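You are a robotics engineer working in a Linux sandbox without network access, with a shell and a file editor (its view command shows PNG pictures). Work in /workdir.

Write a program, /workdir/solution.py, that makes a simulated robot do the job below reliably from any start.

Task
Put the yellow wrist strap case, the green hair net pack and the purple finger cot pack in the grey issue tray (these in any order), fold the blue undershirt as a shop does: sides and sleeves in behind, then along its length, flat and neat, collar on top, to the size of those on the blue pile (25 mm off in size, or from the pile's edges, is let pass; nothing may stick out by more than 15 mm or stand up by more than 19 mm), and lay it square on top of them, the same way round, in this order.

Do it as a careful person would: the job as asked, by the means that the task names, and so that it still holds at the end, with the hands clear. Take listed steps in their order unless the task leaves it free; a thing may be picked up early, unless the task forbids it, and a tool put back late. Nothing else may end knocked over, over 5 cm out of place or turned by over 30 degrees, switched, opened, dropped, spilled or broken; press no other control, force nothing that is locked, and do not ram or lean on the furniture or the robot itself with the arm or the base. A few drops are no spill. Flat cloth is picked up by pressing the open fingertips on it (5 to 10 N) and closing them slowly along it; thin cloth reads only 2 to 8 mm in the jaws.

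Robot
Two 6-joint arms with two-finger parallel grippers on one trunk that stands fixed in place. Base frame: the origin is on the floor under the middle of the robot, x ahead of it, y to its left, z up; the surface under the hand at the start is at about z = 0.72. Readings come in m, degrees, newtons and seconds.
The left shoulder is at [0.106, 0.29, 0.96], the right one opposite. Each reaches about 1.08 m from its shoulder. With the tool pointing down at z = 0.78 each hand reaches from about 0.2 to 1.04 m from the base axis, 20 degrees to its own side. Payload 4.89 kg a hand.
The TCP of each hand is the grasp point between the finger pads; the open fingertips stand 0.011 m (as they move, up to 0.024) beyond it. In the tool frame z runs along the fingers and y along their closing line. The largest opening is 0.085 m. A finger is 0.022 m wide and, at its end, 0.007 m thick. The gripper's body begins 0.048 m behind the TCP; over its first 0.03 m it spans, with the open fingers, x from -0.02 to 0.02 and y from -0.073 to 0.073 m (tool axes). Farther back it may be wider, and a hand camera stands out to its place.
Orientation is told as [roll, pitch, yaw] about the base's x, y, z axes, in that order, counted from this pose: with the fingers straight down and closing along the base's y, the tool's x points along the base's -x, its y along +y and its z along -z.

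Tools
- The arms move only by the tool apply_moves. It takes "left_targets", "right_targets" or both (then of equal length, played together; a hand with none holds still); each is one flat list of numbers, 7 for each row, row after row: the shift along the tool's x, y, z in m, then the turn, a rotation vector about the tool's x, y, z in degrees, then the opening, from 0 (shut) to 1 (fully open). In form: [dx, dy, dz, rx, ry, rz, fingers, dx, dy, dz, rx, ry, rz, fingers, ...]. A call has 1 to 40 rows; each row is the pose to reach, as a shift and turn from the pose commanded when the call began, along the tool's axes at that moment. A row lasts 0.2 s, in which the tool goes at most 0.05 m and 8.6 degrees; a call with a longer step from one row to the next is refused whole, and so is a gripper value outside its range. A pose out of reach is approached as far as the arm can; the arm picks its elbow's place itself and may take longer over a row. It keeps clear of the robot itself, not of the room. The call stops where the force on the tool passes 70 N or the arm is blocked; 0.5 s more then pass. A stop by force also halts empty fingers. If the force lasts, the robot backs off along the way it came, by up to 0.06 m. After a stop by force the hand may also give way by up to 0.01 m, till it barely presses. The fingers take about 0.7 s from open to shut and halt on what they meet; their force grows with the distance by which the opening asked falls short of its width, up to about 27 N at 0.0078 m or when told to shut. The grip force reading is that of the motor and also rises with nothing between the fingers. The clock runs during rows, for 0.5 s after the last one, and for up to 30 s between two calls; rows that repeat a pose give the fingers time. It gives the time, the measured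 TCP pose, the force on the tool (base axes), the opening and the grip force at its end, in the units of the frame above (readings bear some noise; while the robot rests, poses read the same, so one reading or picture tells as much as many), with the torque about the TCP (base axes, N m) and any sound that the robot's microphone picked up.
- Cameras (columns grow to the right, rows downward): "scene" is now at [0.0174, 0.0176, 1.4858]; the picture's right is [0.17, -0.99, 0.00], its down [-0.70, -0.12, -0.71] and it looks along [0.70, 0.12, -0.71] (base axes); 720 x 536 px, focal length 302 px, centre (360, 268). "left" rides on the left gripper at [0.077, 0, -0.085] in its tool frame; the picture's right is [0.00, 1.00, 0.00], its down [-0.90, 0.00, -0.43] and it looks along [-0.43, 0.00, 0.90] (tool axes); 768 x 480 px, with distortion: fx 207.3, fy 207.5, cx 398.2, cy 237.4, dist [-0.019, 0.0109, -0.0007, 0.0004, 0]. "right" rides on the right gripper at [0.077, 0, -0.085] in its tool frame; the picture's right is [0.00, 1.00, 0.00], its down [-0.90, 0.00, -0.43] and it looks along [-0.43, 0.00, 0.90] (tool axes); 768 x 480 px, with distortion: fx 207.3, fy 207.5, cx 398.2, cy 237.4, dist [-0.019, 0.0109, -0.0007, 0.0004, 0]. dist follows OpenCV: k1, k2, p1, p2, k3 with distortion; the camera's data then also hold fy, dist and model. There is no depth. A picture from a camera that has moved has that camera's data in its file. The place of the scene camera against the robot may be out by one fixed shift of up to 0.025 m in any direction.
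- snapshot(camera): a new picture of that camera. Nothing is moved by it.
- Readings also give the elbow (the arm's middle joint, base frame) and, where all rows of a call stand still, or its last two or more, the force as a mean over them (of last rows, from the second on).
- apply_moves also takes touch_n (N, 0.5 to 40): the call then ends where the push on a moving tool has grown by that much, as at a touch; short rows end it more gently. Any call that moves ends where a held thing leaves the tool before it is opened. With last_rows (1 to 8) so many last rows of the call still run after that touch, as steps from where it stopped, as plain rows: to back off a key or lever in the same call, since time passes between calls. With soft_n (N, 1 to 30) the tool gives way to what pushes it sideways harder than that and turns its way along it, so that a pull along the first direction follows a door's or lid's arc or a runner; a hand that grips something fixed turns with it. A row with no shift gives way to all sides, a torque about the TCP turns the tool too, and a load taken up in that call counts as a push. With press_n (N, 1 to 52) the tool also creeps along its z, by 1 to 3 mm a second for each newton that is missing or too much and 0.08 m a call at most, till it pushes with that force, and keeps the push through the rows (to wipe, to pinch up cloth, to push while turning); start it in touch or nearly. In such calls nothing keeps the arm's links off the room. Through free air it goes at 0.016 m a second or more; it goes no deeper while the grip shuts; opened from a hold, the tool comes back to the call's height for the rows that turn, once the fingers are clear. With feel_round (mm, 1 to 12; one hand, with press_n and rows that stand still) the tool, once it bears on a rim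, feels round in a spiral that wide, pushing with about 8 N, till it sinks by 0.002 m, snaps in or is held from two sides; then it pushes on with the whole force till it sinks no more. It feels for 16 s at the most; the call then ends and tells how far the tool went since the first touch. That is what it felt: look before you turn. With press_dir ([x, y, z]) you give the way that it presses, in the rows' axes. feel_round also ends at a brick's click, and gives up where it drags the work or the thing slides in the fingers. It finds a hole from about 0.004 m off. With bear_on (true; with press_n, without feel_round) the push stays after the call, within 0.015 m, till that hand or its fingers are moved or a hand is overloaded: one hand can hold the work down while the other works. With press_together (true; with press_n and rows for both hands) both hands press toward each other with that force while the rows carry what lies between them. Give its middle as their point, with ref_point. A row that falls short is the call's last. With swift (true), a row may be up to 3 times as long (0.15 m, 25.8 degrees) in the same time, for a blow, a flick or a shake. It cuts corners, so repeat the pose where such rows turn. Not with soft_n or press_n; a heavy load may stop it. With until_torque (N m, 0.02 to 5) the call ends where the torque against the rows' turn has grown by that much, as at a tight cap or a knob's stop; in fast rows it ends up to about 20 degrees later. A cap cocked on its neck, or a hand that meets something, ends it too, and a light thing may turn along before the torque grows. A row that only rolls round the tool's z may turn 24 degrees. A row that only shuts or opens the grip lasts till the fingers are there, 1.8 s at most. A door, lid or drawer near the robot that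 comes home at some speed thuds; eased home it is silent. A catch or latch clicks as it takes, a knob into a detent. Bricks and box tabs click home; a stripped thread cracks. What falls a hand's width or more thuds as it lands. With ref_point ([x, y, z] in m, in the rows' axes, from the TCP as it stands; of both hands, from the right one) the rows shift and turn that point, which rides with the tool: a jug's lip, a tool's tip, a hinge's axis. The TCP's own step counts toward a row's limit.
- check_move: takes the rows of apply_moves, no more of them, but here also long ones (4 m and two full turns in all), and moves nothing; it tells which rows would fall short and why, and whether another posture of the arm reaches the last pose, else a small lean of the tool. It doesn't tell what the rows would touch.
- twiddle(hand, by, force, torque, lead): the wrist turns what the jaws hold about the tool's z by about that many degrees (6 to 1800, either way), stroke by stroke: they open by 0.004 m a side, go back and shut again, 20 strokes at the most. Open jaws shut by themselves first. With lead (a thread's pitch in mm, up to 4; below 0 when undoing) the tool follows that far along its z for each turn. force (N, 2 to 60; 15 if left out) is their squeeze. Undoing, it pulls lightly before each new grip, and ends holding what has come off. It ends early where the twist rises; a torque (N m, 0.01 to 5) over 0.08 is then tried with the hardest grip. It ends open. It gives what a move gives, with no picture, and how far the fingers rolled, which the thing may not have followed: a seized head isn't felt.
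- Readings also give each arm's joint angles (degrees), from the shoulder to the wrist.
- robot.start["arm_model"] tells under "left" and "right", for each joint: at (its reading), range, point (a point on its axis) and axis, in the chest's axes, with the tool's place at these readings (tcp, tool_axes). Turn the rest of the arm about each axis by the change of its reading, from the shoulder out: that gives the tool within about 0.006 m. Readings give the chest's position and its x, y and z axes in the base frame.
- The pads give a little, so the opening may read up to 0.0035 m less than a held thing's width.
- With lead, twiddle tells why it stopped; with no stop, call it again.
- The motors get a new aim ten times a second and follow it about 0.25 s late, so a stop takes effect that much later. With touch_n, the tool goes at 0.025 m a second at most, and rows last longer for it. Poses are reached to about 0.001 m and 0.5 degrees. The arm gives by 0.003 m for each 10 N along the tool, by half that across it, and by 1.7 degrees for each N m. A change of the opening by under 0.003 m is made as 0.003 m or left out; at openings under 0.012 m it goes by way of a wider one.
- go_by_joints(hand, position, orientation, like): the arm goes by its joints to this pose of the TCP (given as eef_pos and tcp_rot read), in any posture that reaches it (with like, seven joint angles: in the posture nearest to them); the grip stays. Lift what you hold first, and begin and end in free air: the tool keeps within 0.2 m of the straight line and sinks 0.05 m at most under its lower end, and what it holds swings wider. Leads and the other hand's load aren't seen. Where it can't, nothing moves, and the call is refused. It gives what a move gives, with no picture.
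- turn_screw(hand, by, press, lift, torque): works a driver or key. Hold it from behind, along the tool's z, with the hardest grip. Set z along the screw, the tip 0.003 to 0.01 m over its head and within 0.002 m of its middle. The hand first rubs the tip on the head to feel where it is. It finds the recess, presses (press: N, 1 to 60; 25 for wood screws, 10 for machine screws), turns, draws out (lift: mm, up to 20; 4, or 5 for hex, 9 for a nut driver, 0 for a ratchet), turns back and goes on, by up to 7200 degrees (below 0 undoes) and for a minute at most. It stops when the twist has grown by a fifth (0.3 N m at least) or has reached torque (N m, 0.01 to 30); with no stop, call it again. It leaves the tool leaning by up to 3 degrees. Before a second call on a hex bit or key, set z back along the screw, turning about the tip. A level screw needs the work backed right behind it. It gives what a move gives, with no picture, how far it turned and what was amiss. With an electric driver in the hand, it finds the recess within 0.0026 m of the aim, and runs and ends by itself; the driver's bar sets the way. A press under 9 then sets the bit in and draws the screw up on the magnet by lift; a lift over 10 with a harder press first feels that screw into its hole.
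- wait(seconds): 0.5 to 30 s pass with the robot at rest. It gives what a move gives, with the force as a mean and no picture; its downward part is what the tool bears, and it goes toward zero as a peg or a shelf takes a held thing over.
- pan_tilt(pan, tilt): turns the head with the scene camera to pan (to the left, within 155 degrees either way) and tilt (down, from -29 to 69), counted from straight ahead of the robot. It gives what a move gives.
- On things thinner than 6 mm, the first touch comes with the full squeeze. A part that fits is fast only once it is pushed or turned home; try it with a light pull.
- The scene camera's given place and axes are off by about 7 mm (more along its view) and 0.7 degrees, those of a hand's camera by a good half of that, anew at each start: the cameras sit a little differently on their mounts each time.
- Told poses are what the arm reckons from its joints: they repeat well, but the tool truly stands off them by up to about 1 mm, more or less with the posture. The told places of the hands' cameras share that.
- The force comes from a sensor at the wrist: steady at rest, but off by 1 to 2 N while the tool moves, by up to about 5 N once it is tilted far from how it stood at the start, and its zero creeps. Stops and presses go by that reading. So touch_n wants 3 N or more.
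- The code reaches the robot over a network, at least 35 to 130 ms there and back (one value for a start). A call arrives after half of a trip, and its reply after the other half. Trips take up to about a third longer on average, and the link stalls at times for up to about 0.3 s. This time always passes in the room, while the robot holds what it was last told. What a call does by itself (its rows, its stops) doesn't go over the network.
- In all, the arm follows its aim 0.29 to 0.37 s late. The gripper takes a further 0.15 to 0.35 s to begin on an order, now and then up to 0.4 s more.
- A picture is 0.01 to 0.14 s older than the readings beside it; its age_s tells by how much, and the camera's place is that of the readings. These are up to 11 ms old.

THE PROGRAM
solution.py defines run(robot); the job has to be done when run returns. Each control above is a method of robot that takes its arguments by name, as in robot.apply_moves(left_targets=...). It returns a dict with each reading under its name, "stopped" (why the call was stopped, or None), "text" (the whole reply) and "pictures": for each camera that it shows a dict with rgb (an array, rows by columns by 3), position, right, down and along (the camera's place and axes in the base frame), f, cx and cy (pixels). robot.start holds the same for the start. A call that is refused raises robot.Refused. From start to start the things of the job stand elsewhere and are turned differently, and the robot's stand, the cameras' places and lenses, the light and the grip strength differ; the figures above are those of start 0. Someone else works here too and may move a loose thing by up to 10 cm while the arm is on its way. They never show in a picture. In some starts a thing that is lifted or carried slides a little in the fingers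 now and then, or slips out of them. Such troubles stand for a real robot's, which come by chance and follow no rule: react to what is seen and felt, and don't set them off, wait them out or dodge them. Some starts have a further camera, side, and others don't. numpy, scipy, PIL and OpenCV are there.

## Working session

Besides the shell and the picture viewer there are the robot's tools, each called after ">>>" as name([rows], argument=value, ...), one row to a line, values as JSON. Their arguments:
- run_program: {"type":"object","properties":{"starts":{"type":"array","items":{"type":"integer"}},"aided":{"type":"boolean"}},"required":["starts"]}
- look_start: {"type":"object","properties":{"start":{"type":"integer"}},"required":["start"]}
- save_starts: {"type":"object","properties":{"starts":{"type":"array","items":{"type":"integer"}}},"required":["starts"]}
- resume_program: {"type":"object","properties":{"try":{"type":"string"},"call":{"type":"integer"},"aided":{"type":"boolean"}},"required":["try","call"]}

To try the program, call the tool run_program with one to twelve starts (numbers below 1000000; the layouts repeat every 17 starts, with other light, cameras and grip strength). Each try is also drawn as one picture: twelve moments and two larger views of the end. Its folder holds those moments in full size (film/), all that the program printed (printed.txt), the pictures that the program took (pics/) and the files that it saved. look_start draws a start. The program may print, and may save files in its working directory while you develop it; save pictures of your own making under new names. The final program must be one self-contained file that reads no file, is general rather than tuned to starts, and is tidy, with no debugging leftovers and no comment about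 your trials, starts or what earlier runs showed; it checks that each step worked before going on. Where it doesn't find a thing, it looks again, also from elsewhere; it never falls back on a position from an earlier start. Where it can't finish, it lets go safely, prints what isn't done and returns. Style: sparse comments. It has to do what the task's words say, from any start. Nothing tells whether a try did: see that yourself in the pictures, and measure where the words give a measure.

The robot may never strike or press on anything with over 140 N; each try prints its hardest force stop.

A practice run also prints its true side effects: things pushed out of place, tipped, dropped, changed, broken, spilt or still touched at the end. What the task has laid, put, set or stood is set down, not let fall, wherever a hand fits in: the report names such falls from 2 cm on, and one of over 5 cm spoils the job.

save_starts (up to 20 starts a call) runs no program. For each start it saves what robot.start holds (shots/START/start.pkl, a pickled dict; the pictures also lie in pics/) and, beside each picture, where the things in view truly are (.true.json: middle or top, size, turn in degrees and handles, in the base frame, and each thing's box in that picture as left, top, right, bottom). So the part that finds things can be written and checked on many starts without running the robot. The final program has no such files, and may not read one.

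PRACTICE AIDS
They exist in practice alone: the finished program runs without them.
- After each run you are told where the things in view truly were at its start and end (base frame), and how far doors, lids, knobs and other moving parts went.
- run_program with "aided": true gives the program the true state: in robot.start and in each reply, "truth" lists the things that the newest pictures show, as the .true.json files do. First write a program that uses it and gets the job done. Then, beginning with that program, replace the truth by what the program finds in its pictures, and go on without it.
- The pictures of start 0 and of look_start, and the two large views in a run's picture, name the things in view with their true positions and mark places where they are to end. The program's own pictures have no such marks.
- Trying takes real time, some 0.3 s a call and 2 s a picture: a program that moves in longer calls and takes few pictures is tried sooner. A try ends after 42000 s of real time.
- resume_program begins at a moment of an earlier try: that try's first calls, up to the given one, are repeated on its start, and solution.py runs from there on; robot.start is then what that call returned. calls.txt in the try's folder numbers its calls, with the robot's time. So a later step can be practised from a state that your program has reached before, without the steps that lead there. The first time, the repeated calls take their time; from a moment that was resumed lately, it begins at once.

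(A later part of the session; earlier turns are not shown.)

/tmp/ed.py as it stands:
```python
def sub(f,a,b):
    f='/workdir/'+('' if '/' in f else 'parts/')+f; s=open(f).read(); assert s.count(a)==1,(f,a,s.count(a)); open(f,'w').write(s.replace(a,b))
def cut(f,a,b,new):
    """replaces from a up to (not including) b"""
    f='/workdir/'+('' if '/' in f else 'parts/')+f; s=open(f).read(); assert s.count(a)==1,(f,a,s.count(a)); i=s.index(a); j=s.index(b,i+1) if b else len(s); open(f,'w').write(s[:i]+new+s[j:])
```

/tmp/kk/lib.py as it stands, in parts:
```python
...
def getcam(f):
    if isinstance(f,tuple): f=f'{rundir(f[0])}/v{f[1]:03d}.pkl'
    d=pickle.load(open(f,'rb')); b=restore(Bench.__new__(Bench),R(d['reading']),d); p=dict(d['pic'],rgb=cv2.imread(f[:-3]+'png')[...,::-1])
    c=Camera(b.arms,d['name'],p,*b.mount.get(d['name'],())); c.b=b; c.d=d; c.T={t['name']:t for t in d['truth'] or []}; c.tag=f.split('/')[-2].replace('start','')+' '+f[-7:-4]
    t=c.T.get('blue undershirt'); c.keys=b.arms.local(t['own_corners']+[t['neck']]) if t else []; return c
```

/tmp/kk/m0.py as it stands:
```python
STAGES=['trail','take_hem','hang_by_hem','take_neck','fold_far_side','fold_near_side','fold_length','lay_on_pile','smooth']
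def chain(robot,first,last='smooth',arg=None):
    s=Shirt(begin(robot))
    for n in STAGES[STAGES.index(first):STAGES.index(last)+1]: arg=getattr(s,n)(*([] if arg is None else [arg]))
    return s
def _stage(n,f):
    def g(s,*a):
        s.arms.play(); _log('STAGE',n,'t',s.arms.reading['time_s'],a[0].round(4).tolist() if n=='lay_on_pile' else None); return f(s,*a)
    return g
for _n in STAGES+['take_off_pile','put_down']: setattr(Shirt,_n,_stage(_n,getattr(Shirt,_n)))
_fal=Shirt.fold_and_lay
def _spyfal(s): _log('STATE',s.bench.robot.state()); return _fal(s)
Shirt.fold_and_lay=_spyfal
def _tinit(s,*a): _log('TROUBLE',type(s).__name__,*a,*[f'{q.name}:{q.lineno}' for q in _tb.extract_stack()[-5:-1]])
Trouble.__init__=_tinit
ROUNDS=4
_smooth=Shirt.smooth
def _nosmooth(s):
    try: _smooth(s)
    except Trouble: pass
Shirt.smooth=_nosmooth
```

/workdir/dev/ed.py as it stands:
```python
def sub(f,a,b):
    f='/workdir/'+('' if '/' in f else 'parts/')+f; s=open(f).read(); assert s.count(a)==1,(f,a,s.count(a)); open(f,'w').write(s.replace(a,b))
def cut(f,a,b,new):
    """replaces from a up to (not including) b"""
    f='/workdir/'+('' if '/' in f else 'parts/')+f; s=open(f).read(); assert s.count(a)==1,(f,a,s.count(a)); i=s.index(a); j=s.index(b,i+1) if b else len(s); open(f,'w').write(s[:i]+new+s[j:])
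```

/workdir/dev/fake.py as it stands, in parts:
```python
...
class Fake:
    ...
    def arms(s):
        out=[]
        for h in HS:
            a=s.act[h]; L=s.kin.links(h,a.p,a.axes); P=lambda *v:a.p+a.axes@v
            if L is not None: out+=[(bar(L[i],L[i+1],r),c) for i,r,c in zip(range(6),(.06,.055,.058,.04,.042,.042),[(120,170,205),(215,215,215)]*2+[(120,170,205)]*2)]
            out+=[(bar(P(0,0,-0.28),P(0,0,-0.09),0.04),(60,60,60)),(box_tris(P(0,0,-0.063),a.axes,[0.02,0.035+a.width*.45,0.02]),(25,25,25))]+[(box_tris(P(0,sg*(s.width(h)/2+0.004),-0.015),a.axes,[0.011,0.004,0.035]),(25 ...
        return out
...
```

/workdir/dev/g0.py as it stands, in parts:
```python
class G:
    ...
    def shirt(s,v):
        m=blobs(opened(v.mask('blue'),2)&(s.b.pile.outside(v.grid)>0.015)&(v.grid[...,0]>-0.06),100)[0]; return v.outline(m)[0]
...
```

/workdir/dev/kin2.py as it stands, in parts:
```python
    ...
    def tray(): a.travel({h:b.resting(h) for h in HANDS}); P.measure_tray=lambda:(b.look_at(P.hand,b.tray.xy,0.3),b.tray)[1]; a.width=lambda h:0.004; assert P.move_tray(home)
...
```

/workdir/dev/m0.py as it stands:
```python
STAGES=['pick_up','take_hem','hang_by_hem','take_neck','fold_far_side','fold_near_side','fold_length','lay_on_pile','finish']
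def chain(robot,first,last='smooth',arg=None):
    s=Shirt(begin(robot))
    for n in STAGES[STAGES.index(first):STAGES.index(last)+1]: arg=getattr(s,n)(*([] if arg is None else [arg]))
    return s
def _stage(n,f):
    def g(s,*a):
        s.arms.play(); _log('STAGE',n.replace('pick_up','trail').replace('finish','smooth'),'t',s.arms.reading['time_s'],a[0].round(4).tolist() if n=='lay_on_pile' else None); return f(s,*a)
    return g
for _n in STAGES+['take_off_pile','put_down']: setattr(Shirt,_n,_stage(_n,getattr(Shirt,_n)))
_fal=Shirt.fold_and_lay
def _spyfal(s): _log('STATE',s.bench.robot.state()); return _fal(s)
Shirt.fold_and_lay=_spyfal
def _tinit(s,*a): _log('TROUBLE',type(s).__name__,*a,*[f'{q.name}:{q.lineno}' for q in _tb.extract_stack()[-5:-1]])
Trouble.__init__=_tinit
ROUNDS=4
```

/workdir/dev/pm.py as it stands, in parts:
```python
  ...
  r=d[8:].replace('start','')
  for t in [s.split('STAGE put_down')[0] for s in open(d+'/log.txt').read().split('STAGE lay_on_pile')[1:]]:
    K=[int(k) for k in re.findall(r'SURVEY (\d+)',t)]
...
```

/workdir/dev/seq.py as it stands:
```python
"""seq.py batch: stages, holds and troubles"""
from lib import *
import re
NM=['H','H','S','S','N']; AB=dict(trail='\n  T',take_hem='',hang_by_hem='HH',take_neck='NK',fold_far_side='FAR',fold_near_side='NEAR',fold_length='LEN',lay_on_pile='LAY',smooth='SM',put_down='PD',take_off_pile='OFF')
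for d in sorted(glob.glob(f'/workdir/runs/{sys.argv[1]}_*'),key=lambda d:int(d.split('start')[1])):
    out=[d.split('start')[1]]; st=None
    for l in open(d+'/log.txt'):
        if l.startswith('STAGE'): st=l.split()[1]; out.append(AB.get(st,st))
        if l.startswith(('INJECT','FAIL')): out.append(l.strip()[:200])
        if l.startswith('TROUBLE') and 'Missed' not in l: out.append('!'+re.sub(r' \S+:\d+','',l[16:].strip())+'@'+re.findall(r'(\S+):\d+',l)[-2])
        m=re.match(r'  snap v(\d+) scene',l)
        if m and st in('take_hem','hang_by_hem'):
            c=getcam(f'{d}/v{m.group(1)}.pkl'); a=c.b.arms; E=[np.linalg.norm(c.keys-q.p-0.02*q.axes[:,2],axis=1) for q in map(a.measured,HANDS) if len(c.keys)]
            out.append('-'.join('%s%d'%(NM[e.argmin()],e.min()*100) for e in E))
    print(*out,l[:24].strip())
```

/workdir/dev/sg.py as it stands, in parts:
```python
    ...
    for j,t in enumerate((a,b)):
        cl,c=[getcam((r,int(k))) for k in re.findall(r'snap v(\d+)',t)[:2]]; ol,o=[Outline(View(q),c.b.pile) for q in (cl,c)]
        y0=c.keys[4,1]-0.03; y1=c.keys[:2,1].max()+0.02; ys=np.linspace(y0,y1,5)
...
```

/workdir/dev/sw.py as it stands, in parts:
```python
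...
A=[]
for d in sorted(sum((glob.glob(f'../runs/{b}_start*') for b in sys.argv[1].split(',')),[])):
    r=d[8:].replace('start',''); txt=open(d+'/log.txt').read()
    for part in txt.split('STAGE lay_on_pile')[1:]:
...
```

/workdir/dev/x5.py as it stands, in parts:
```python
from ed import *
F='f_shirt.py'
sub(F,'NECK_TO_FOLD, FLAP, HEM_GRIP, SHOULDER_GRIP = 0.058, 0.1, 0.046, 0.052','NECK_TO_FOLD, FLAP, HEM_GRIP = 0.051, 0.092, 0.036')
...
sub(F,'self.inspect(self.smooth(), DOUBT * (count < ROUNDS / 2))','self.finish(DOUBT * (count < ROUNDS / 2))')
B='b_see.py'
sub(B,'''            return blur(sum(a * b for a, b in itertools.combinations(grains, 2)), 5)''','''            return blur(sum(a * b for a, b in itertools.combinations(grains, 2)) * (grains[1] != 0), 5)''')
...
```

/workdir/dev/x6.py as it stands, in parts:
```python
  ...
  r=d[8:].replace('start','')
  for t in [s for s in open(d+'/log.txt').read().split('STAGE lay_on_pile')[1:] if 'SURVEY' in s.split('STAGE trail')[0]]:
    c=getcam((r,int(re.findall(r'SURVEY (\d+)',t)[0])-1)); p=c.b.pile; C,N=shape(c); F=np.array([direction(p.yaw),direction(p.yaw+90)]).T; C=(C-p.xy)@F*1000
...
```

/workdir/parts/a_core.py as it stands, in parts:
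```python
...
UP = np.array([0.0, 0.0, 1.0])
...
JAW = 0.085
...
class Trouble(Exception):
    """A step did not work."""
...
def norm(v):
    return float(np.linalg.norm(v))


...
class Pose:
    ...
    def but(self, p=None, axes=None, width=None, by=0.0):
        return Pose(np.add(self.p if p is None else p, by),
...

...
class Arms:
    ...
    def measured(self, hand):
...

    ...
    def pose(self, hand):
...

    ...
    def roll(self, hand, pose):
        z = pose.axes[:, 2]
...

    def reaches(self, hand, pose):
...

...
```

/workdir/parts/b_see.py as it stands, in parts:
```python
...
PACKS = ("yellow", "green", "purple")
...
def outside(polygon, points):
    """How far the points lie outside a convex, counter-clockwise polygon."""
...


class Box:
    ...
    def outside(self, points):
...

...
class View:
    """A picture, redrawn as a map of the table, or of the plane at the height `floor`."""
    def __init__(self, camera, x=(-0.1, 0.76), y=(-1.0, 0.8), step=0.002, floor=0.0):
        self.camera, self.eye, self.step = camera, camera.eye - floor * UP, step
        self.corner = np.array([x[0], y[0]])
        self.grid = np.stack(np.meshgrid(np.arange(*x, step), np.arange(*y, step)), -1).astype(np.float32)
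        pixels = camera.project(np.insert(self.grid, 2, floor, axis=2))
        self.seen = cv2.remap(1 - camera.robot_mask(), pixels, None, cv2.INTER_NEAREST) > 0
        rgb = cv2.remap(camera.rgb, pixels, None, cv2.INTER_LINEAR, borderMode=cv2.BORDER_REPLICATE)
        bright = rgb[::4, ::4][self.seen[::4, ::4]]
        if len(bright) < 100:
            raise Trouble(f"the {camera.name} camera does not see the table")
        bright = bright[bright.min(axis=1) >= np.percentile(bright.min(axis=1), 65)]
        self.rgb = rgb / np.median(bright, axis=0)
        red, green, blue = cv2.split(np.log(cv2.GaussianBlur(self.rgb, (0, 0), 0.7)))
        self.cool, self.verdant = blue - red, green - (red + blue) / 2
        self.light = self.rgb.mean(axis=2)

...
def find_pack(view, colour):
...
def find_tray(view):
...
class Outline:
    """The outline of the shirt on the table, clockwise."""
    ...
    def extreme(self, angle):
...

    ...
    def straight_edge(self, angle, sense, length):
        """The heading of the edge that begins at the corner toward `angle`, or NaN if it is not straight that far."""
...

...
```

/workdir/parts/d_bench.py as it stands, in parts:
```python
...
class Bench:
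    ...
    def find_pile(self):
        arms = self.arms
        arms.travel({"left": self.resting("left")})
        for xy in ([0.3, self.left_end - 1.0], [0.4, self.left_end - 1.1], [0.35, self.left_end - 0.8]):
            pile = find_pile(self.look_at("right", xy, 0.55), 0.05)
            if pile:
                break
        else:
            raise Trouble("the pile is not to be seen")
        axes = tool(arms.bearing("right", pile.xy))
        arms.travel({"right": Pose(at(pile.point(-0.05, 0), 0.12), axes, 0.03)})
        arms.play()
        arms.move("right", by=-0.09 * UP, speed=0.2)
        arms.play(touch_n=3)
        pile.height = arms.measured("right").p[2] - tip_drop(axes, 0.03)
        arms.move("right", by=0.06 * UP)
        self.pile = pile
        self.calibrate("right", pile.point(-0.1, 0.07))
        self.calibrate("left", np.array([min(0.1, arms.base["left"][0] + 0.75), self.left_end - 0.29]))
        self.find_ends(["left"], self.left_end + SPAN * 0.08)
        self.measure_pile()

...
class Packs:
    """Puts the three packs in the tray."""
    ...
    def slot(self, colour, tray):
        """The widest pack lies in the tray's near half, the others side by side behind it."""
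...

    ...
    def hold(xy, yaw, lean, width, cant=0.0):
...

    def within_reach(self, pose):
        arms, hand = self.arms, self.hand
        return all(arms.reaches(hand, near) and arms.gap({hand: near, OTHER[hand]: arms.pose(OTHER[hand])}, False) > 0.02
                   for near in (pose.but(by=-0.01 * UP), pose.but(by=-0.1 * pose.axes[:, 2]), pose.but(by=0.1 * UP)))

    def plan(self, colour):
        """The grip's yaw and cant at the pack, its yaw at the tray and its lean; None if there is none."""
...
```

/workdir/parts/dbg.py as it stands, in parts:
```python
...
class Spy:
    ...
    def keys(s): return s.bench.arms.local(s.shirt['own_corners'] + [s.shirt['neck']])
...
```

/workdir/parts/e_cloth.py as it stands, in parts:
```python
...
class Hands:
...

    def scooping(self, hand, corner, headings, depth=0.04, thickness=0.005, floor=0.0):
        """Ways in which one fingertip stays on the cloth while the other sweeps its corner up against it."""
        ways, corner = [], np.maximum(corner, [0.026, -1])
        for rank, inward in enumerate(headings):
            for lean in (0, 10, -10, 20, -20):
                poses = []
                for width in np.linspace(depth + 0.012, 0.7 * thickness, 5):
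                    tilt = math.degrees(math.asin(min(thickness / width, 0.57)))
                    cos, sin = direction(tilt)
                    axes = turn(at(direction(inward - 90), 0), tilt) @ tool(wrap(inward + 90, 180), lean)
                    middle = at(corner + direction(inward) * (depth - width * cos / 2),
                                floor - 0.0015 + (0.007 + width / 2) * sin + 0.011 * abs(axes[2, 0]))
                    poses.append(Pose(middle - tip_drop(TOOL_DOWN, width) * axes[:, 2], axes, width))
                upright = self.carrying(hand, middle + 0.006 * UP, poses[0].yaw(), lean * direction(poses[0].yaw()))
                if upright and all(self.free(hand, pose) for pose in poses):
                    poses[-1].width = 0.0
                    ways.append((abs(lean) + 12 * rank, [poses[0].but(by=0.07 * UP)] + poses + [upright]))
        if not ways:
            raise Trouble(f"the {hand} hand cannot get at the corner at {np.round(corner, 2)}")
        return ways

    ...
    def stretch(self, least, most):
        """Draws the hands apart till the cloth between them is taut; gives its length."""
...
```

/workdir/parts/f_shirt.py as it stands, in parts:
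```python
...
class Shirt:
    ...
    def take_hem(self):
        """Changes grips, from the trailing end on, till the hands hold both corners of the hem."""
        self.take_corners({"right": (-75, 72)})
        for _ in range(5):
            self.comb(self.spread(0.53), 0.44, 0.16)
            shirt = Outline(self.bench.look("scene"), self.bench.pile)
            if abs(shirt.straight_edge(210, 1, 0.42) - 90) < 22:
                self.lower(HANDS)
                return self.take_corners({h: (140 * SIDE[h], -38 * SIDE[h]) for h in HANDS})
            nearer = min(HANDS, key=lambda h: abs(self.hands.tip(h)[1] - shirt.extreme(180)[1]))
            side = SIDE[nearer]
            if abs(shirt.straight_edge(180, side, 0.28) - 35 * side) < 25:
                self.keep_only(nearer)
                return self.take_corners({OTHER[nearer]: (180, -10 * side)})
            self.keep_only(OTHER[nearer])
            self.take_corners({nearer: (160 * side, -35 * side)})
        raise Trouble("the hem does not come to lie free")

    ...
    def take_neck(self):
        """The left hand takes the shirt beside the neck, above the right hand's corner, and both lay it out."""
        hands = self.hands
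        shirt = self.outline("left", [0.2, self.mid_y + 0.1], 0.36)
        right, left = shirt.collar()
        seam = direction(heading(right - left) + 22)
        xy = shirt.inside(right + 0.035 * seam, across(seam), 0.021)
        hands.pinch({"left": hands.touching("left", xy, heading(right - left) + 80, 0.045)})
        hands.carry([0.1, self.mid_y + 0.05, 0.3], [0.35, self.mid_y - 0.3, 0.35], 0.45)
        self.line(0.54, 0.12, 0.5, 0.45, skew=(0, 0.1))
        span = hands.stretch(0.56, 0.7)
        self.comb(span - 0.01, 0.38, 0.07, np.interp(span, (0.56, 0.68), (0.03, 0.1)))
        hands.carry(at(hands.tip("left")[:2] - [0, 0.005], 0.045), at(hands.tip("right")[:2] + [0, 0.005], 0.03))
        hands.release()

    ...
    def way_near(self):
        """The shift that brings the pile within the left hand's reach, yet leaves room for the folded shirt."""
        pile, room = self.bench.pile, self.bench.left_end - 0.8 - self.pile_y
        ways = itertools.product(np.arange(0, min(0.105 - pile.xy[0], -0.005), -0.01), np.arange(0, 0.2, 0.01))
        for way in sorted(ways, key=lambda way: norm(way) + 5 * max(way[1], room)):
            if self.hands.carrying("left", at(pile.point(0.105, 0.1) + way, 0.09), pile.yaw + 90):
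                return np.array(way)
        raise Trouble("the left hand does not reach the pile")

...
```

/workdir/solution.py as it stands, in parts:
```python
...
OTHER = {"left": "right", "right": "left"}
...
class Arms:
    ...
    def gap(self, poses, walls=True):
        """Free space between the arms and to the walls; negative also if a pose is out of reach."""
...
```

View /workdir/v/a.png

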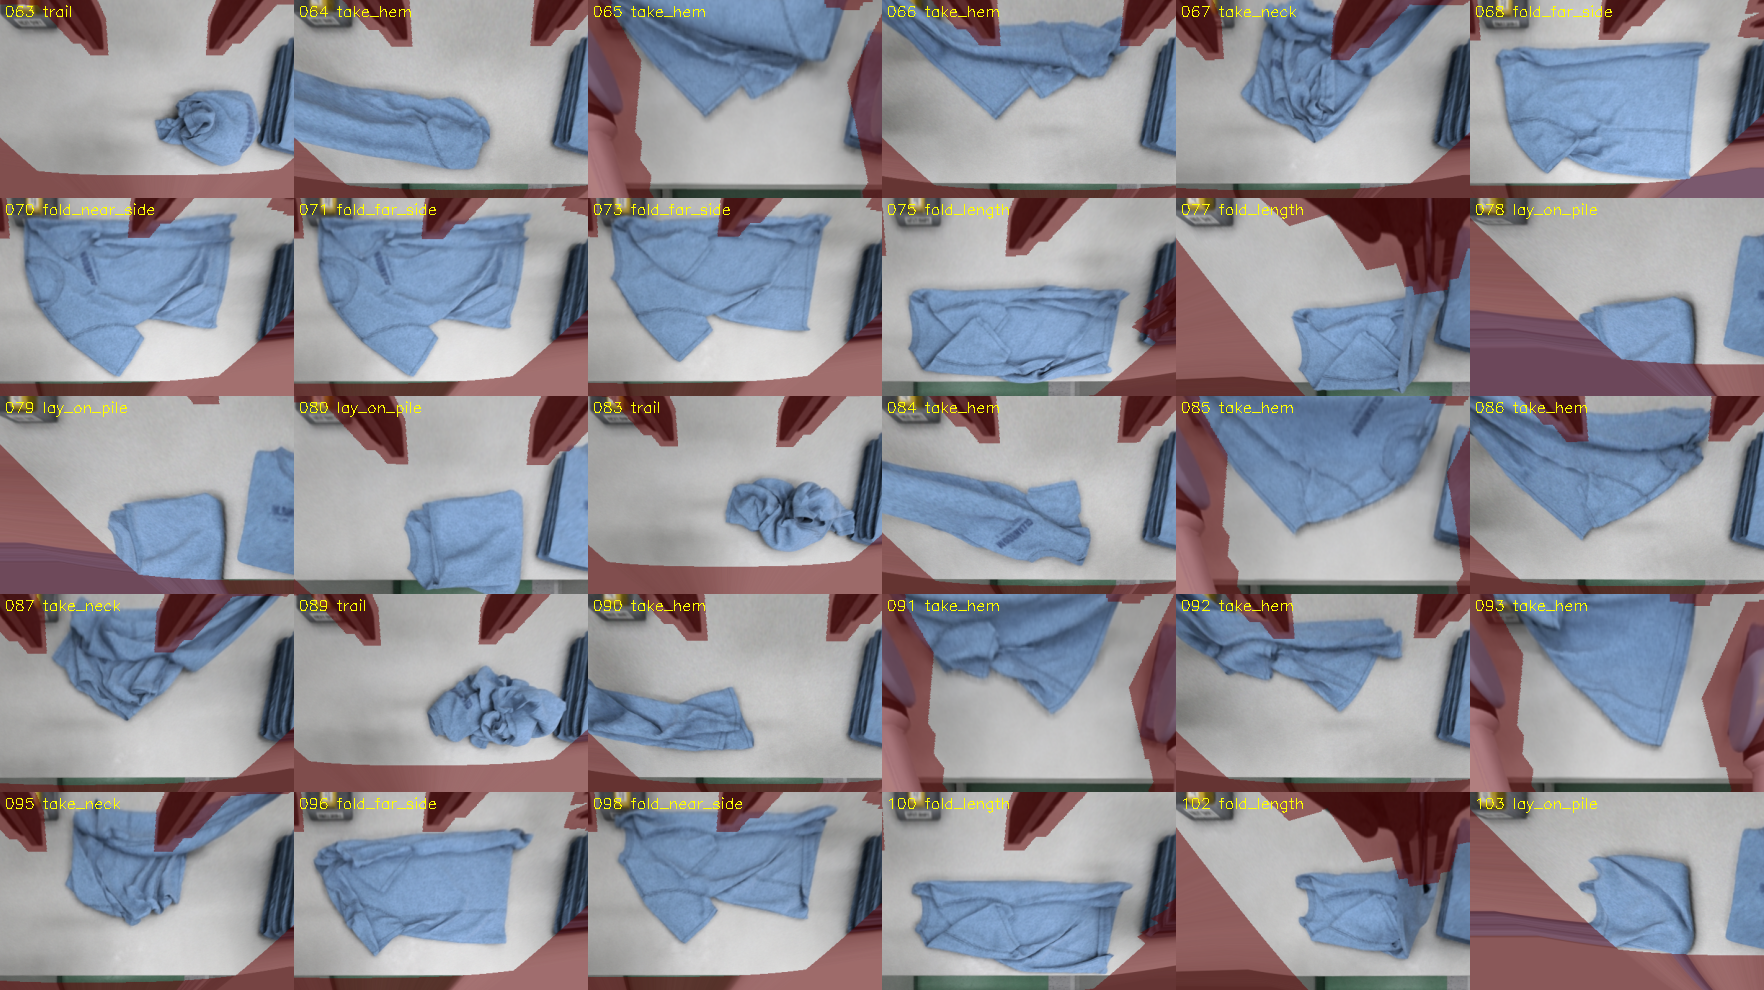

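View /workdir/v/b.png

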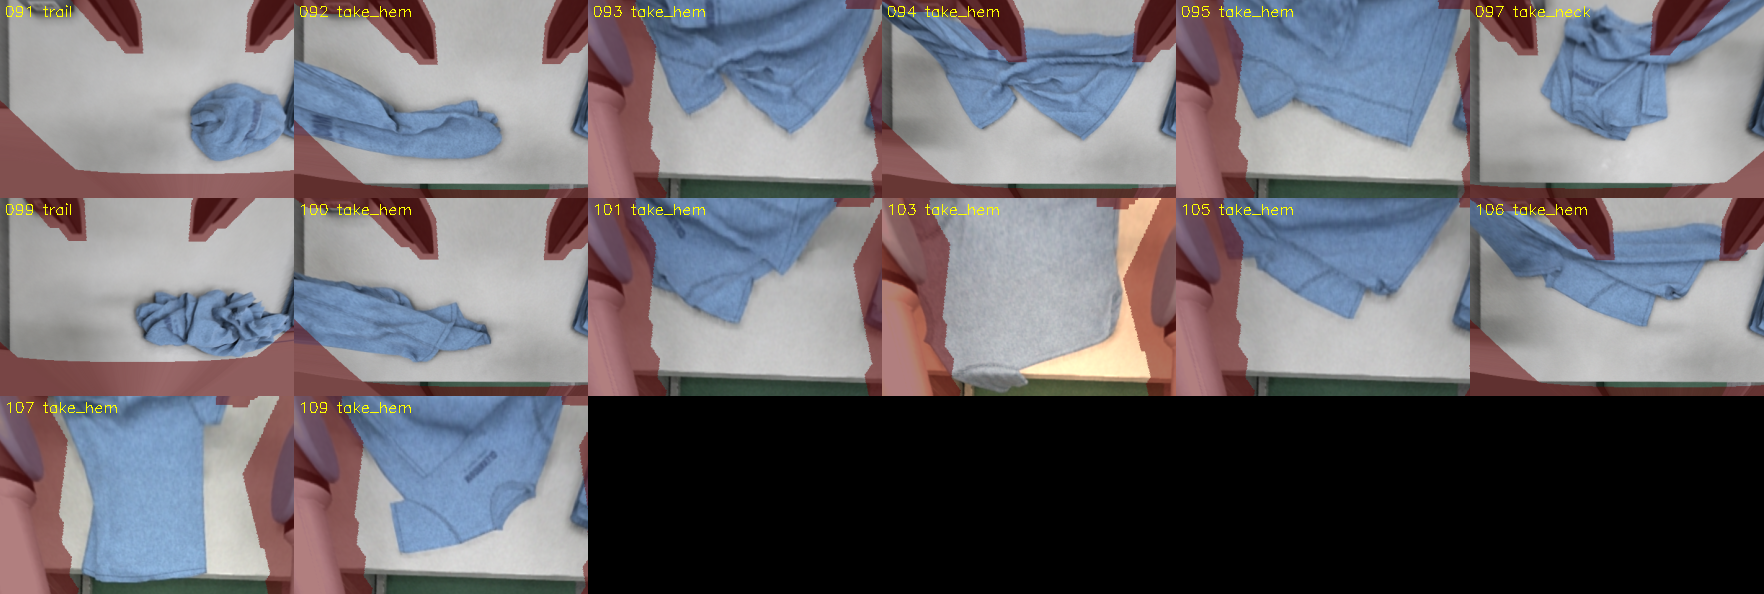

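```bash
cd /workdir/dev; for b in 063 064 065 066 067 068 069 070 071; do python seq.py $b 2>/dev/null | awk -v b=$b '/^[0-9]/{r=$1;n=0;next}{n++; if(n>1 || $0 !~ /T  S[0-9]+-S[0-9]+ HH/) print b"_"r, n, $0}' | sed 's/#.*//; s/@[a-z_]*//g; s/the folded shirt//; s/ PD.*//; s/the //g' | cut -c1-130; done
```

```text
063_40 1   T take_diagonal NK FAR NEAR FAIL run:1760 run:1805 do:1706 attempt:1672 _spyfal:1793 fold_and_lay:1656 g:1789 attempt:1
063_45 1   T take_diagonal NK !hands do not hold shirt by its ends 
063_45 2   T take_diagonal NK !no sleeve lies spread out 
063_46 1   T take_diagonal NK FAR NEAR LEN LAY SM 
063_47 1   T !hands do not reach far enough to handle shirt !hands do not reach far enough to handle shirt !hands do not reach far
063_48 1   T !hands do not reach far enough to handle shirt !hands do not reach far enough to handle shirt !hands do not reach far
063_51 1   T take_diagonal NK FAR NEAR LEN LAY SM 
063_52 1   T take_diagonal NK FAR NEAR LEN LAY SM 
063_53 1   T take_diagonal NK FAR NEAR LEN LAY SM 
063_55 1   T take_diagonal !hands do not hold shirt by its ends 
063_55 2   T take_diagonal !cloth is not in jaws !right hand cannot get at corner at [0.12 0.41] 
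063_58 1   T take_diagonal NK !hands do not hold shirt by its ends 
063_58 2   T take_diagonal NK FAR NEAR FAIL run:1760 run:1805 do:1706 attempt:1672 _spyfal:1793 fold_and_lay:1656 g:1789 attempt:1
063_59 1   T take_diagonal NK FAR NEAR LEN LAY SM 
064_57 1   T take_diagonal NK FAR NEAR LEN LAY SM 
064_60 1   T take_diagonal NK FAR NEAR LEN LAY SM ! does not match pile's edges 
064_61 1   T take_diagonal NK FAR NEAR LEN LAY SM 
064_62 1   T take_diagonal NK FAR NEAR LEN LAY SM 
064_63 1   T take_diagonal NK FAR NEAR LEN LAY SM !shirt is not to be seen on pile 
064_66 1   T take_diagonal !right hand does not get hold of hem 
064_66 2   T 
064_66 3   T take_diagonal !right hand does not get hold of hem 
064_67 1   T take_diagonal NK FAR NEAR LEN LAY SM 
064_68 1   T take_diagonal NK FAR NEAR LEN LAY SM 
064_69 1   T take_diagonal NK FAR NEAR LEN LAY SM 
064_70 1   T take_diagonal NK FAR NEAR LEN LAY SM 
064_71 1   T take_diagonal NK FAR NEAR LEN LAY SM 
064_75 1   T take_diagonal NK !a move was stopped 
064_75 2   T take_diagonal !right hand does not get hold of hem 
065_76 1   T take_diagonal NK FAR NEAR LEN LAY !injected OFF
065_76 2   T take_diagonal !hands do not hold shirt by its ends
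065_76 3   T take_diagonal !left hand does not hold a sleeve
065_76 4   T take_diagonal NK FAR !a move was stopped !an edge of shirt is not to be seen
065_77 1   T take_diagonal NK FAR NEAR LEN LAY SM 
065_78 1   T take_diagonal NK FAR !shirt does not lie at its full length
065_78 2   T take_diagonal NK FAR NEAR !shirt does not lie spread out
065_78 3   T take_diagonal NK FAR NEAR !shirt does not lie spread out
065_78 4   T take_diagonal !left hand does not hold a sleeve
065_79 1   T take_diagonal NK FAR NEAR LEN LAY INJECT ('lay_on_pile', 'left', 3) !cloth is not in jaws
065_79 2   T take_diagonal !hands do not hold shirt by its ends
065_79 3   T take_diagonal !left hand does not hold a sleeve
065_79 4   T take_diagonal NK !cloth is not in jaws
065_80 1   T take_diagonal NK INJECT ('take_neck', 'left', 2) !cloth is not in jaws
065_80 2   T take_diagonal !left hand does not hold a sleeve
065_80 3   T take_diagonal !left hand does not hold a sleeve
065_80 4   T take_diagonal NK !no sleeve lies spread out
065_83 1   T take_diagonal NK FAR NEAR LEN LAY SM 
065_84 1   T take_diagonal NK FAR NEAR LEN LAY SM 
065_85 1   T take_diagonal NK !a move was stopped
065_85 2   T take_diagonal NK !cloth is not in jaws
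065_85 3   T take_diagonal !left hand does not hold a sleeve
065_85 4   T take_diagonal NK FAR NEAR FAR LEN LAY SM 
065_86 1   T take_diagonal NK FAR NEAR LEN LAY !injected OFF
065_86 2   T take_diagonal NK !no sleeve lies spread out
065_86 3   T take_diagonal !left hand does not hold a sleeve
065_86 4   T take_diagonal NK FAR NEAR FAR LEN LAY SM 
065_87 1   T take_diagonal NK FAR NEAR LEN LAY SM 
065_88 1   T take_diagonal NK FAR NEAR LEN LAY SM 
065_89 1   T take_diagonal NK FAR !injected
065_89 2   T take_diagonal !cloth is not in jaws !cloth is not in jaws !cloth is not in jaws
065_89 3   T take_diagonal NK FAR !a move was stopped NEAR !no sleeve lies spread out
065_89 4   T take_diagonal !left hand does not hold a sleeve
066_76 2   T  H3-S1 S1-S2 HH H0-H0 INJECT 2 NK !injected
066_77 2   T  S2-H0 S2-S2 HH H0-H0 INJECT 1 NK !injected
066_78 2   T  S2-H6 S1-S1 HH H1-H0 INJECT 0 NK !injected
066_79 2   T !a move was stopped
066_80 2   T  S2-H5 S2-S1 HH H1-H1 INJECT 0 NK !injected
066_83 1   T  S10-H2 S9-S1 HH H2-H1 INJECT 2 NK !injected
066_83 2   T  H6-S2 S1-S1 HH H0-H0 INJECT 2 NK !injected
066_84 2   T  H2-S11 S2-S10 S2-H18 !hem does not come to lie free
066_85 2   T  S1-H5 S1-S0 HH H1-H0 INJECT 0 NK !injected
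066_86 2   T  H11-S2 H10-S0 H10-N14 HH !hands do not hold hem
066_87 2   T  N2-H1 HH H3-H1 INJECT 1 NK !injected
066_88 2   T  S1-H0 S1-S2 HH H1-H0 INJECT 0 NK !injected
066_89 2   T  H7-S2 S1-S2 HH H0-H0 INJECT 2 NK !injected
067_91 2   T  !right hand cannot get at corner at [0.23 0.34]
067_91 3   T  S12-H16 !hands do not hold shirt by its ends
067_95 1   T  S12-H4 S13-S1 HH NK FAR NEAR LEN LAY SM INJECT 0 
067_101 2   T  H8-S1 S2-S1 HH NK FAR NEAR LEN LAY SM INJECT 1 !a move is out of reach or brings arms too close together OFF
067_101 3   T  !right hand cannot get at corner at [0.21 0.4 ]
068_103 2   T !left hand cannot get at cloth at [ 0.02 -0.54]
068_103 3   T !left hand cannot get at cloth at [ 0.02 -0.54]
068_108 2   T  H21-S0 H0-S0 H0-S5 !hem does not come to lie free
068_108 3   T  H3-N3 H3-S2 S1-S1 HH NK FAR NEAR LEN LAY SM INJECT FAIL run:1820 run:1891 do:1766 attempt:1732 _spyfal:1853 fold_an
068_111 2   T  S13-H1 S13-S1 H5-S1 !hem does not come to lie free
068_111 3   T  S4-S3 HH NK FAR !cloth is not in jaws
068_117 1   T  S8-H0 S8-S2 HH NK FAR NEAR LEN LAY SM INJECT 
070_119 2   T  H2-N5 HH NK FAR NEAR LEN LAY SM ! does not lie flat
070_119 3   T  H2-S1 S2-S1 HH NK FAR NEAR LEN LAY SM 
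070_124 2   T  !right hand cannot get at corner at [0.21 0.38]
070_124 3   T  N4-H17 N11-H17 N10-H16 N8-H15 !hands do not hold shirt by its ends
070_126 2   T  H4-S1 S1-S1 HH NK FAR NEAR LEN LAY SM 
070_128 2   T  H3-S4 S1-S5 S1-H18 H0-H18 H0-N5 !hem does not come to lie free
070_128 3   T  !cloth is not in jaws
070_129 2   T  N2-H0 HH NK FAR NEAR LEN LAY !a move was stopped SM 
070_130 2   T  H3-S0 HH NK FAR NEAR LEN LAY SM 
070_135 2   T  !right hand cannot get at corner at [0.24 0.46]
070_135 3   T !a move was stopped
```

```bash
cd /workdir/dev; cat > e.py <<'E'
from lib import *
import re
A=[]
for d in sorted(sum((glob.glob(f'../runs/{b}_start*') for b in '067,068,069,070,071,072,073,074'.split(',')),[])):
    r=d[8:].replace('start',''); txt=open(d+'/log.txt').read()
    for n,part in enumerate(txt.split('STAGE trail')[1:]):
        if 'STAGE hang_by_hem' not in part: continue
        part=part.split('STAGE hang_by_hem')[1].split('STAGE put_down')[0]
        L=[l for l in part.splitlines() if 'touch_n=3' in l and '|r' in l and '|l' in l]
        if not L: continue
        S=[norm(np.subtract(*[eval(v) for v in re.findall(r'\|\w (\[.*?\])',l)])) for l in L]
        t=re.findall(r'TROUBLE Trouble ([^:]*) \w+:',part); k=re.findall(r'snap v(\d+)',part); off=-1
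        if k:
            c=getcam((r,int(k[0]))); q=c.b.arms.measured('right')
            if len(c.keys): off=np.linalg.norm(c.keys[:2]-q.p-0.02*q.axes[:,2],axis=1).min()*100
        A.append((S[0],r,n,np.round(S[1:3],3).tolist(),round(off),t[-1][:44] if t else 'ok'))
A.sort()
for a in A:
    if a[2] or a[0]<0.478 or a[0]>0.5: print('%.3f'%a[0],*a[1:])
print(len(A),np.percentile([a[0] for a in A if not a[2]],[0,5,25,50,75,100]).round(3))
E
python e.py
```

```text
0.392 074_197 1 [0.677, 0.644] 2 ok
0.414 070_130 1 [0.665, 0.641] 0 ok
0.436 074_189 3 [0.626, 0.636] 7 the folded shirt hangs over the pile's edge
0.440 074_196 2 [] 4 the collar does not lie free
0.444 068_112 0 [0.658, 0.636] 1 ok
0.444 074_185 0 [0.681, 0.65] 1 ok
0.448 068_117 0 [0.664, 0.642] 1 ok
0.449 071_146 0 [0.655, 0.638] 1 hem and shoulders do not come up together
0.451 073_174 0 [0.654, 0.641] 1 ok
0.453 072_151 0 [0.669, 0.639] 1 ok
0.457 070_129 0 [0.671, 0.641] 1 the folded shirt does not match the pile's e
0.458 074_189 1 [0.621, 0.621] 11 hem and shoulders do not come up together
0.468 073_168 0 [] -1 the cloth is not in the jaws
0.468 074_191 0 [0.663, 0.634] 1 ok
0.468 070_123 0 [0.657, 0.644] 1 ok
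0.471 071_140 0 [0.653, 0.628] 1 the folded shirt is not of the pile's size
0.471 067_100 0 [0.652, 0.634] 1 ok
0.471 071_145 0 [0.655, 0.599] 1 the hem is rolled up
0.472 073_169 0 [0.679, 0.638] 1 ok
0.472 074_189 2 [] 8 the collar does not lie free
0.472 068_110 0 [0.659, 0.636] 1 ok
0.473 071_143 0 [0.674, 0.63] 0 the folded shirt is not of the pile's size
0.473 071_142 0 [0.664, 0.633] 1 ok
0.474 071_139 0 [0.663, 0.639] 1 hem and shoulders do not come up together
0.474 070_129 1 [0.653, 0.629] 1 a move was stopped
0.474 068_108 0 [0.656, 0.601] 1 hem and shoulders do not come up together
0.475 073_180 0 [0.663, 0.636] 1 ok
0.475 074_188 0 [0.672, 0.633] 1 ok
0.475 070_119 1 [0.677, 0.646] 1 the folded shirt does not lie flat
0.477 071_137 0 [0.668, 0.639] 1 the folded shirt hangs over the pile's edge
0.477 072_163 0 [0.667, 0.632] 1 the folded shirt hangs over the pile's edge
0.480 068_108 2 [0.661, 0.619] 1 ok
0.480 074_181 1 [0.67, 0.638] 0 ok
0.484 067_101 1 [0.667, 0.644] 1 a move is out of reach or brings the arms to
0.487 070_119 2 [0.68, 0.643] 1 ok
0.490 070_126 1 [0.667, 0.643] 1 ok
0.496 068_111 2 [0.695, 0.65] 1 the cloth is not in the jaws
0.500 073_173 0 [0.675, 0.641] 1 the left hand cannot get at the corner at [ 
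0.501 073_172 0 [0.688, 0.639] 1 the folded shirt hangs over the pile's edge
0.501 074_196 1 [0.69, 0.645] 1 the folded shirt is not of the pile's size
0.503 071_147 0 [0.685, 0.64] 1 ok
0.504 070_128 0 [0.674, 0.637] 1 the folded shirt does not match the pile's e
0.505 070_119 0 [0.685, 0.644] 1 the folded shirt does not match the pile's e
0.505 067_94 0 [0.669, 0.639] 1 ok
0.507 070_121 0 [0.68, 0.643] 1 ok
0.522 068_111 0 [] -1 the hands do not hold the hem
0.557 074_197 0 [] -1 the hands do not hold the hem
95 [0.444 0.451 0.475 0.487 0.493 0.557]
```

```bash
cd /workdir/dev; cat > e.py <<'E'
from ed import *
sub('b_see.py','''        bright = bright[bright.min(axis=1) >= np.percentile(bright.min(axis=1), 65)]
''','''        bright = bright[bright.min(axis=1) >= (np.percentile(bright.min(axis=1), (65, 96)) * (1, 0.75)).max()]
''')
sub('f_shirt.py','''            if abs(shirt.straight_edge(210, 1, 0.42) - 90) < 22:
''','''            width = np.clip(norm(shirt.extreme(150) - shirt.extreme(210)) - 0.02, 0.36, 0.42)
            if abs(shirt.straight_edge(210, 1, width) - 90) < 22:
''')
sub('f_shirt.py','''        span = hands.stretch(0.56, 0.7)
''','''        span = hands.stretch(0.56, 0.7)
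        if span < 0.638:
            raise Trouble("the hem is not held by its corner")
''')
E
python e.py; cat > e.py <<'E'
from lib import *
import re
n=0;ch=0;tot=0
for d in sorted(sum((glob.glob(f'../runs/{b}_start*') for b in '066,068,070,073,074'.split(',')),[])):
    r=d[8:].replace('start',''); txt=open(d+'/log.txt').read()
    for part in txt.split('STAGE take_hem')[1:]:
        for k in re.findall(r'snap v(\d+) scene',part.split('STAGE')[0]):
            c=getcam((r,int(k)))
            try: s=Outline(View(c),c.b.pile)
            except Trouble as e: print(r,k,e); continue
            w=np.clip(norm(s.extreme(150)-s.extreme(210))-0.02,0.36,0.42); a,b=[abs(s.straight_edge(210,1,l)-90)<22 for l in (0.42,w)]; n+=1
            if a!=b: print(r,k,a,b,round(w,2),'hem at',c.keys[:2,:2].round(2).tolist())
print(n)
for r in ('074_181','074_186','074_187','073_171','072_149','074_195'):
    for k in range(1,48):
        try: c=getcam((r,k))
        except Exception: break
        v=View(c); b=v.rgb[::4,::4][v.seen[::4,::4]].min(axis=1); p=np.percentile(b,(65,96)); tot+=1
        if p[0]<0.75*p[1]: print(r,k,c.name,p.round(2),'old white',np.median(b[b>=p[0]]).round(2))
print(tot)
E
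timeout 570 python e.py
```

```text
068_111 044 False True 0.4 hem at [[-0.0, -0.13], [-0.02, 0.33]]
074_197 039 False True 0.39 hem at [[0.16, 0.38], [0.07, 0.01]]
125
074_181 18 left [0.76 1.08] old white 0.98
074_181 29 left [0.86 1.15] old white 0.99
074_181 43 scene [0.8  1.09] old white 0.98
074_186 18 left [0.81 1.1 ] old white 0.99
074_187 1 right [0.73 1.04] old white 0.99
074_187 44 scene [0.81 1.11] old white 0.97
073_171 32 left [0.66 1.06] old white 0.98
073_171 35 left [0.66 1.07] old white 0.96
266
```

```bash
cd /workdir/dev; cat > e.py <<'E'
from ed import *
sub('e_cloth.py','depth=0.04, thickness=0.005, floor=0.0):','depth=0.04, thickness=0.005):')
sub('e_cloth.py','floor - 0.0015 + (0.007 + width / 2) * sin + 0.011 * abs(axes[2, 0]))','(0.007 + width / 2) * sin + 0.011 * abs(axes[2, 0]) - 0.0015)')
sub('f_shirt.py','np.interp(span, (0.56, 0.68), (0.03, 0.1))','np.interp(span, (0.638, 0.68), (0.0755, 0.1))')
E
python e.py; ROUTE=a timeout 500 python kin.py | tail; cd ..; cat parts/?_*.py > solution.py; python - <<'E'
import ast,re,collections
s=open('solution.py').read(); t=ast.parse(s); w=collections.Counter(re.findall(r'\w+',s))
names={n.name for n in ast.walk(t) if isinstance(n,(ast.FunctionDef,ast.ClassDef))}|{n.id for n in ast.walk(t) if isinstance(n,ast.Name)}|{n.attr for n in ast.walk(t) if isinstance(n,ast.Attribute) and isinstance(n.ctx,ast.Store)}
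import builtins
print([n for n in names if w[n]==1 and not hasattr(builtins,n)])
for f in ast.walk(t):
    if isinstance(f,ast.FunctionDef):
        L={n.id for n in ast.walk(f) if isinstance(n,ast.Name) and isinstance(n.ctx,ast.Load)}
        u=[a.arg for a in f.args.args if a.arg not in L and a.arg!='self']+[n.id for n in ast.walk(f) if isinstance(n,ast.Name) and isinstance(n.ctx,ast.Store) and n.id not in L and n.id!='_']
        if u: print(f.name,u)
print(len(s.splitlines()),max(map(len,s.splitlines())),[l.strip() for l in s.splitlines() if '#' in l and '----' not in l or 'open(' in l or 'print(' in l])
E
cp -r parts parts_bak_075
```

```text
a (['attempt', 'take_neck:144'], 'the hem is not held by its corner')  0 1 2 3 4 5 6 7 8 9 10 11 12 15 16
[]
1869 132 ['# Ranges of ln(B/R) and of ln(G/sqrt(RB)) after white balance.', 'turned += 11 * self.arms.pose("left").axes[:2, 2] @ direction(pile.yaw + 90)  # a leaning hand swings the fold aside', 'edges[0, 0] += FOLDED_HEIGHT / 4  # the fold bulges out beyond the top face', 'print(f"Starting the shirt over: {failure}.")', 'print(f"Not done: {what} ({trouble}).")']
```

```bash
cd /workdir/dev; grep -n -i "stretch" kin.py fake.py | cut -c1-260; grep -n "Packs\|stow" kin.py | cut -c1-200; ls *.py | tr '\n' ' '
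```

```text
32:    d=LAY[s]; b=restore(Bench.__new__(Bench),Dummy(start(s)),d); a=b.arms; b.tray=Packs(b).parking(); a.travel({h:b.resting(h) for h in HANDS}); a.play(); S=Shirt(b); a.obstacles=[b.tray,b.pile]; o
a_.py base0.py calls.py cam.py cl.py cloth.py cmp.py core_old.py cu.py dry.py e.py e1.py e2.py e3.py e4.py e5.py e6.py e_common.py ed.py f1.py f2.py f3.py f_bag.py f_lay.py face.py fake.py fin.py fl.py fm.py g0.py ge.py gp.py gw.py hl.py hm.py jit.py kin.py kin2.py lay.py lib.py ln.py load.py m0.py m1.py m2.py m3.py m4.py mc.py mklay.py mont.py near.py nk.py p1.py p2.py p3.py park.py pk.py pl.py pm.py pr.py pt.py pv.py raw.py rd.py rp.py rv.py seq.py sg.py sh.py sho.py sk.py sp.py st.py states.py sw.py t1.py t2.py t3.py t4.py tru.py x1.py x2.py x3.py x4.py x5.py x6.py z.py zm.py 
```

```bash
cd /workdir/dev; grep -n "touch_n" kin.py fake.py | cut -c1-330; grep -n "take_neck" kin.py fake.py | cut -c1-330; wc -c dry.py; head -c 1500 dry.py
```

```text
kin.py:12:                if 'touch_n' in kw: q[:3]*=0.2 if globals().get('n')=='hang_by_hem' else 0.6
fake.py:98:    def apply_moves(s,left_targets=None,right_targets=None,touch_n=None,swift=False,**kw):
fake.py:106:                if touch_n: dur=max(dur,d/0.025)
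fake.py:112:                if touch_n and any(np.linalg.norm(s.F[h]-F0[h])>touch_n for h in rows): stop='the force on the tool changed by as much as was asked'; break
kin.py:36:        return {'pick_up':lambda:moved(22,d['heap']-LAY[1]['heap']),'take_hem':lambda:diag(S,name),'take_neck':lambda:moved(('066_85',41),[0,S.mid_y-rec(('066_85',41))[2]+float(os.environ.get('DY',0))]),'fold_far_side':lambda:moved(26+r,dy),'fold_near_side':lambda:moved(28+r,dy),'fold_length':lambda:moved(30+r,[0,dy[1]
1610 dry.py
"""dry.py run snap: runs solution.py's moves on a kinematic dummy from that snapshot's state"""
import sys,pickle,os,glob,numpy as np,cv2
from scipy.spatial.transform import Rotation as Ro
r,k=sys.argv[1],int(sys.argv[2]); D='/workdir/runs/'+r.replace('_','_start'); d=pickle.load(open(f'{D}/v{k:03d}.pkl','rb')); pics={}
for f in sorted(glob.glob(D+'/v???.pkl')):
    e=pickle.load(open(f,'rb'))
    if int(f[-7:-4])<=k or e['name'] not in pics: pics[e['name']]=dict(e['pic'],rgb=cv2.imread(f[:-3]+'png')[...,::-1])
T=np.diag([-1.,1,-1])
class Dummy:
    class Refused(Exception): pass
    def __init__(s): s.start=s.l=dict(d['reading'],truth=d['truth'],stopped=None,pictures=pics)
    def snapshot(s,camera): return dict(s.l,pictures={camera:pics.get(camera) or list(pics.values())[0]})
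    def pan_tilt(s,**k): return s.l
    def apply_moves(s,**kw):
        l=dict(s.l)
        for h in ('left','right'):
            if h+'_targets' in kw:
                q=np.array(kw[h+'_targets'][-7:]); n=len(kw[h+'_targets'])//7; A=Ro.from_euler('xyz',l[h+'_tcp_rot'],degrees=True).as_matrix()@T
                l[h+'_eef_pos']=l[h+'_eef_pos']+A@q[:3]; l[h+'_tcp_rot']=Ro.from_matrix(A@Ro.from_rotvec(q[3:6],degrees=True).as_matrix()@T).as_euler('xyz',degrees=True)
                l[h+'_gripper_width']=round(max(q[6]*0.085,0.004),4); l[h+'_wrist_force']=np.array([0,0,8.])
        l['time_s']=round(l['time_s']+0.5+0.2*n,1); s.l=l; return l
os.chdir('/tmp'); os.system('rm -f log.txt'); g={}; exec(open('/
```

```bash
cd /workdir/dev; sed -i "s/q\[:3\]\*=0.2 if globals().get('n')=='hang_by_hem' else 0.6/q[:3]*={'hang_by_hem':0.2,'take_neck':0.8}.get(globals().get('n'),0.6)/" kin.py; ROUTE=a timeout 300 python kin.py | tail; cat > e.py <<'E'
from lib import *
import re
new=Packs.within_reach
old=lambda self,pose: all(self.arms.reaches(self.hand, pose.but(by=UP * z)) for z in (-0.01, 0.1))
seen=set()
for d in sorted(glob.glob('../runs/07[0-4]_start*')+glob.glob('../runs/06[3-9]_start*'))[::-1]:
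    s=int(d.split('start')[1]); r=d[8:].replace('start','')
    if s%17 in seen: continue
    seen.add(s%17); out=[]
    for k in range(12,32):
        try: c=getcam((r,k))
        except Exception: break
        b=c.b; P=Packs(b)
        if c.name!=P.hand or abs(c.eye[2]-0.46)>0.012: continue
        v=View(c,x=(-0.1,0.79),y=(b.left_end-0.8,b.left_end)); b.tray=find_tray(v)
        if not b.tray: out.append(f'{k}:notray(old {bool(find_tray(View(c,y=(b.left_end-0.8,b.left_end))))})'); continue
        P.found={q:find_pack(v,q) for q in PACKS}; P.found={q:p for q,p in P.found.items() if p and (b.tray.outside(p.xy)>0 or s==190)}
        for q in P.found:
            Packs.within_reach=old; a=P.plan(q); Packs.within_reach=new; t=time.time(); n=P.plan(q); t=time.time()-t
            out.append('.' if a==n and t<0.5 else f'{k}{q[0]} {a and np.round(a).tolist()}->{n and np.round(n).tolist()} {t:.1f}s')
    print(s%17,r,*out)
E
timeout 270 python e.py | sort -n
```

```text
0 074_187 . . . . . . . .
1 074_188 . . . 21y [112.0, 0.0, 169.0, 12.0]->None 0.1s . . .
2 074_189 . . . . . . . .
3 074_190 . . . . 21g [141.0, 0.0, 150.0, -35.0]->None 0.0s 21p [75.0, 0.0, 150.0, -25.0]->[255.0, 0.0, 150.0, -25.0] 0.0s
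4 074_191 . . .
5 073_175 . . . . . .
6 073_176 . . . 21:notray(old False) 28:notray(old False)
7 073_177 . . . . . .
8 074_195 . . . . . . . . .
9 074_196 . . . . . .
10 074_197 . . . . . .
11 074_181 . . . . . . 24:notray(old False)
12 074_182 . . . . . .
13 072_149 . . . . . . . . . . .
14 063_48 . . . . . .
15 074_185 . . . . . .
16 074_186 . . . . . .
```

```bash
cd /workdir/dev; python - <<'E'
from ed import *
sub('d_bench.py','False) > 0.02\n','False) > 0.012\n')
sub('d_bench.py','pose.but(by=-0.1 * pose.axes[:, 2]), pose','pose.but(by=-0.085 * pose.axes[:, 2]), pose')
E
timeout 270 python e.py | sort -n | grep -- '->'; cd ..; cat parts/?_*.py > solution.py; python -m py_compile solution.py; rm -rf parts_bak_075; cp -r parts parts_bak_075
```

```text
1 074_188 . . . 21y [112.0, 0.0, 169.0, 12.0]->None 0.1s . . .
3 074_190 . . . . 21g [141.0, 0.0, 150.0, -35.0]->[141.0, -12.0, 150.0, -35.0] 0.0s .
```

```bash
cd /workdir/dev; python - <<'E'
from ed import *
sub('d_bench.py','''        return all(arms.reaches(hand, near) and arms.gap({hand: near, OTHER[hand]: arms.pose(OTHER[hand])}, False) > 0.012
                   for near in (pose.but(by=-0.01 * UP), pose.but(by=-0.085 * pose.axes[:, 2]), pose.but(by=0.1 * UP)))
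''','''        hover = {hand: pose.but(by=-0.085 * pose.axes[:, 2]), OTHER[hand]: arms.pose(OTHER[hand])}
        return (all(arms.reaches(hand, pose.but(by=UP * z)) for z in (-0.01, 0.1))
                and arms.gap(hover) > 0.008 and arms.gap(hover, False) > 0.02)
''')
E
timeout 270 python e.py | sort -n | grep -- '->'; cd ..; cat parts/?_*.py > solution.py; python -m py_compile solution.py; rm -rf parts_bak_075; cp -r parts parts_bak_075
```

```text
1 074_188 . . . 21y [112.0, 0.0, 169.0, 12.0]->None 0.1s . . .
3 074_190 . . . . 21g [141.0, 0.0, 150.0, -35.0]->[141.0, -12.0, 150.0, -35.0] 0.0s .
```

```bash
cd /workdir/dev; python - <<'E'
from lib import *
c=getcam(('074_188',21)); b=c.b; a=b.arms; P=Packs(b); v=View(c,x=(-0.1,0.79),y=(b.left_end-0.8,b.left_end)); b.tray=find_tray(v); p=find_pack(v,'yellow')
for q in (P.hold(p.xy,112,12,JAW),P.hold(P.slot('yellow',b.tray),169,12,JAW)):
    h={'left':q.but(by=-0.085*q.axes[:,2]),'right':a.pose('right')}; print(a.gap(h),a.gap(h,False),a.roll('left',h['left']))
E
```

```text
0.10244724877598196 0.31627795372564915 -113.25666911809304
-1.0 -1.0 -164.5669134538666
```

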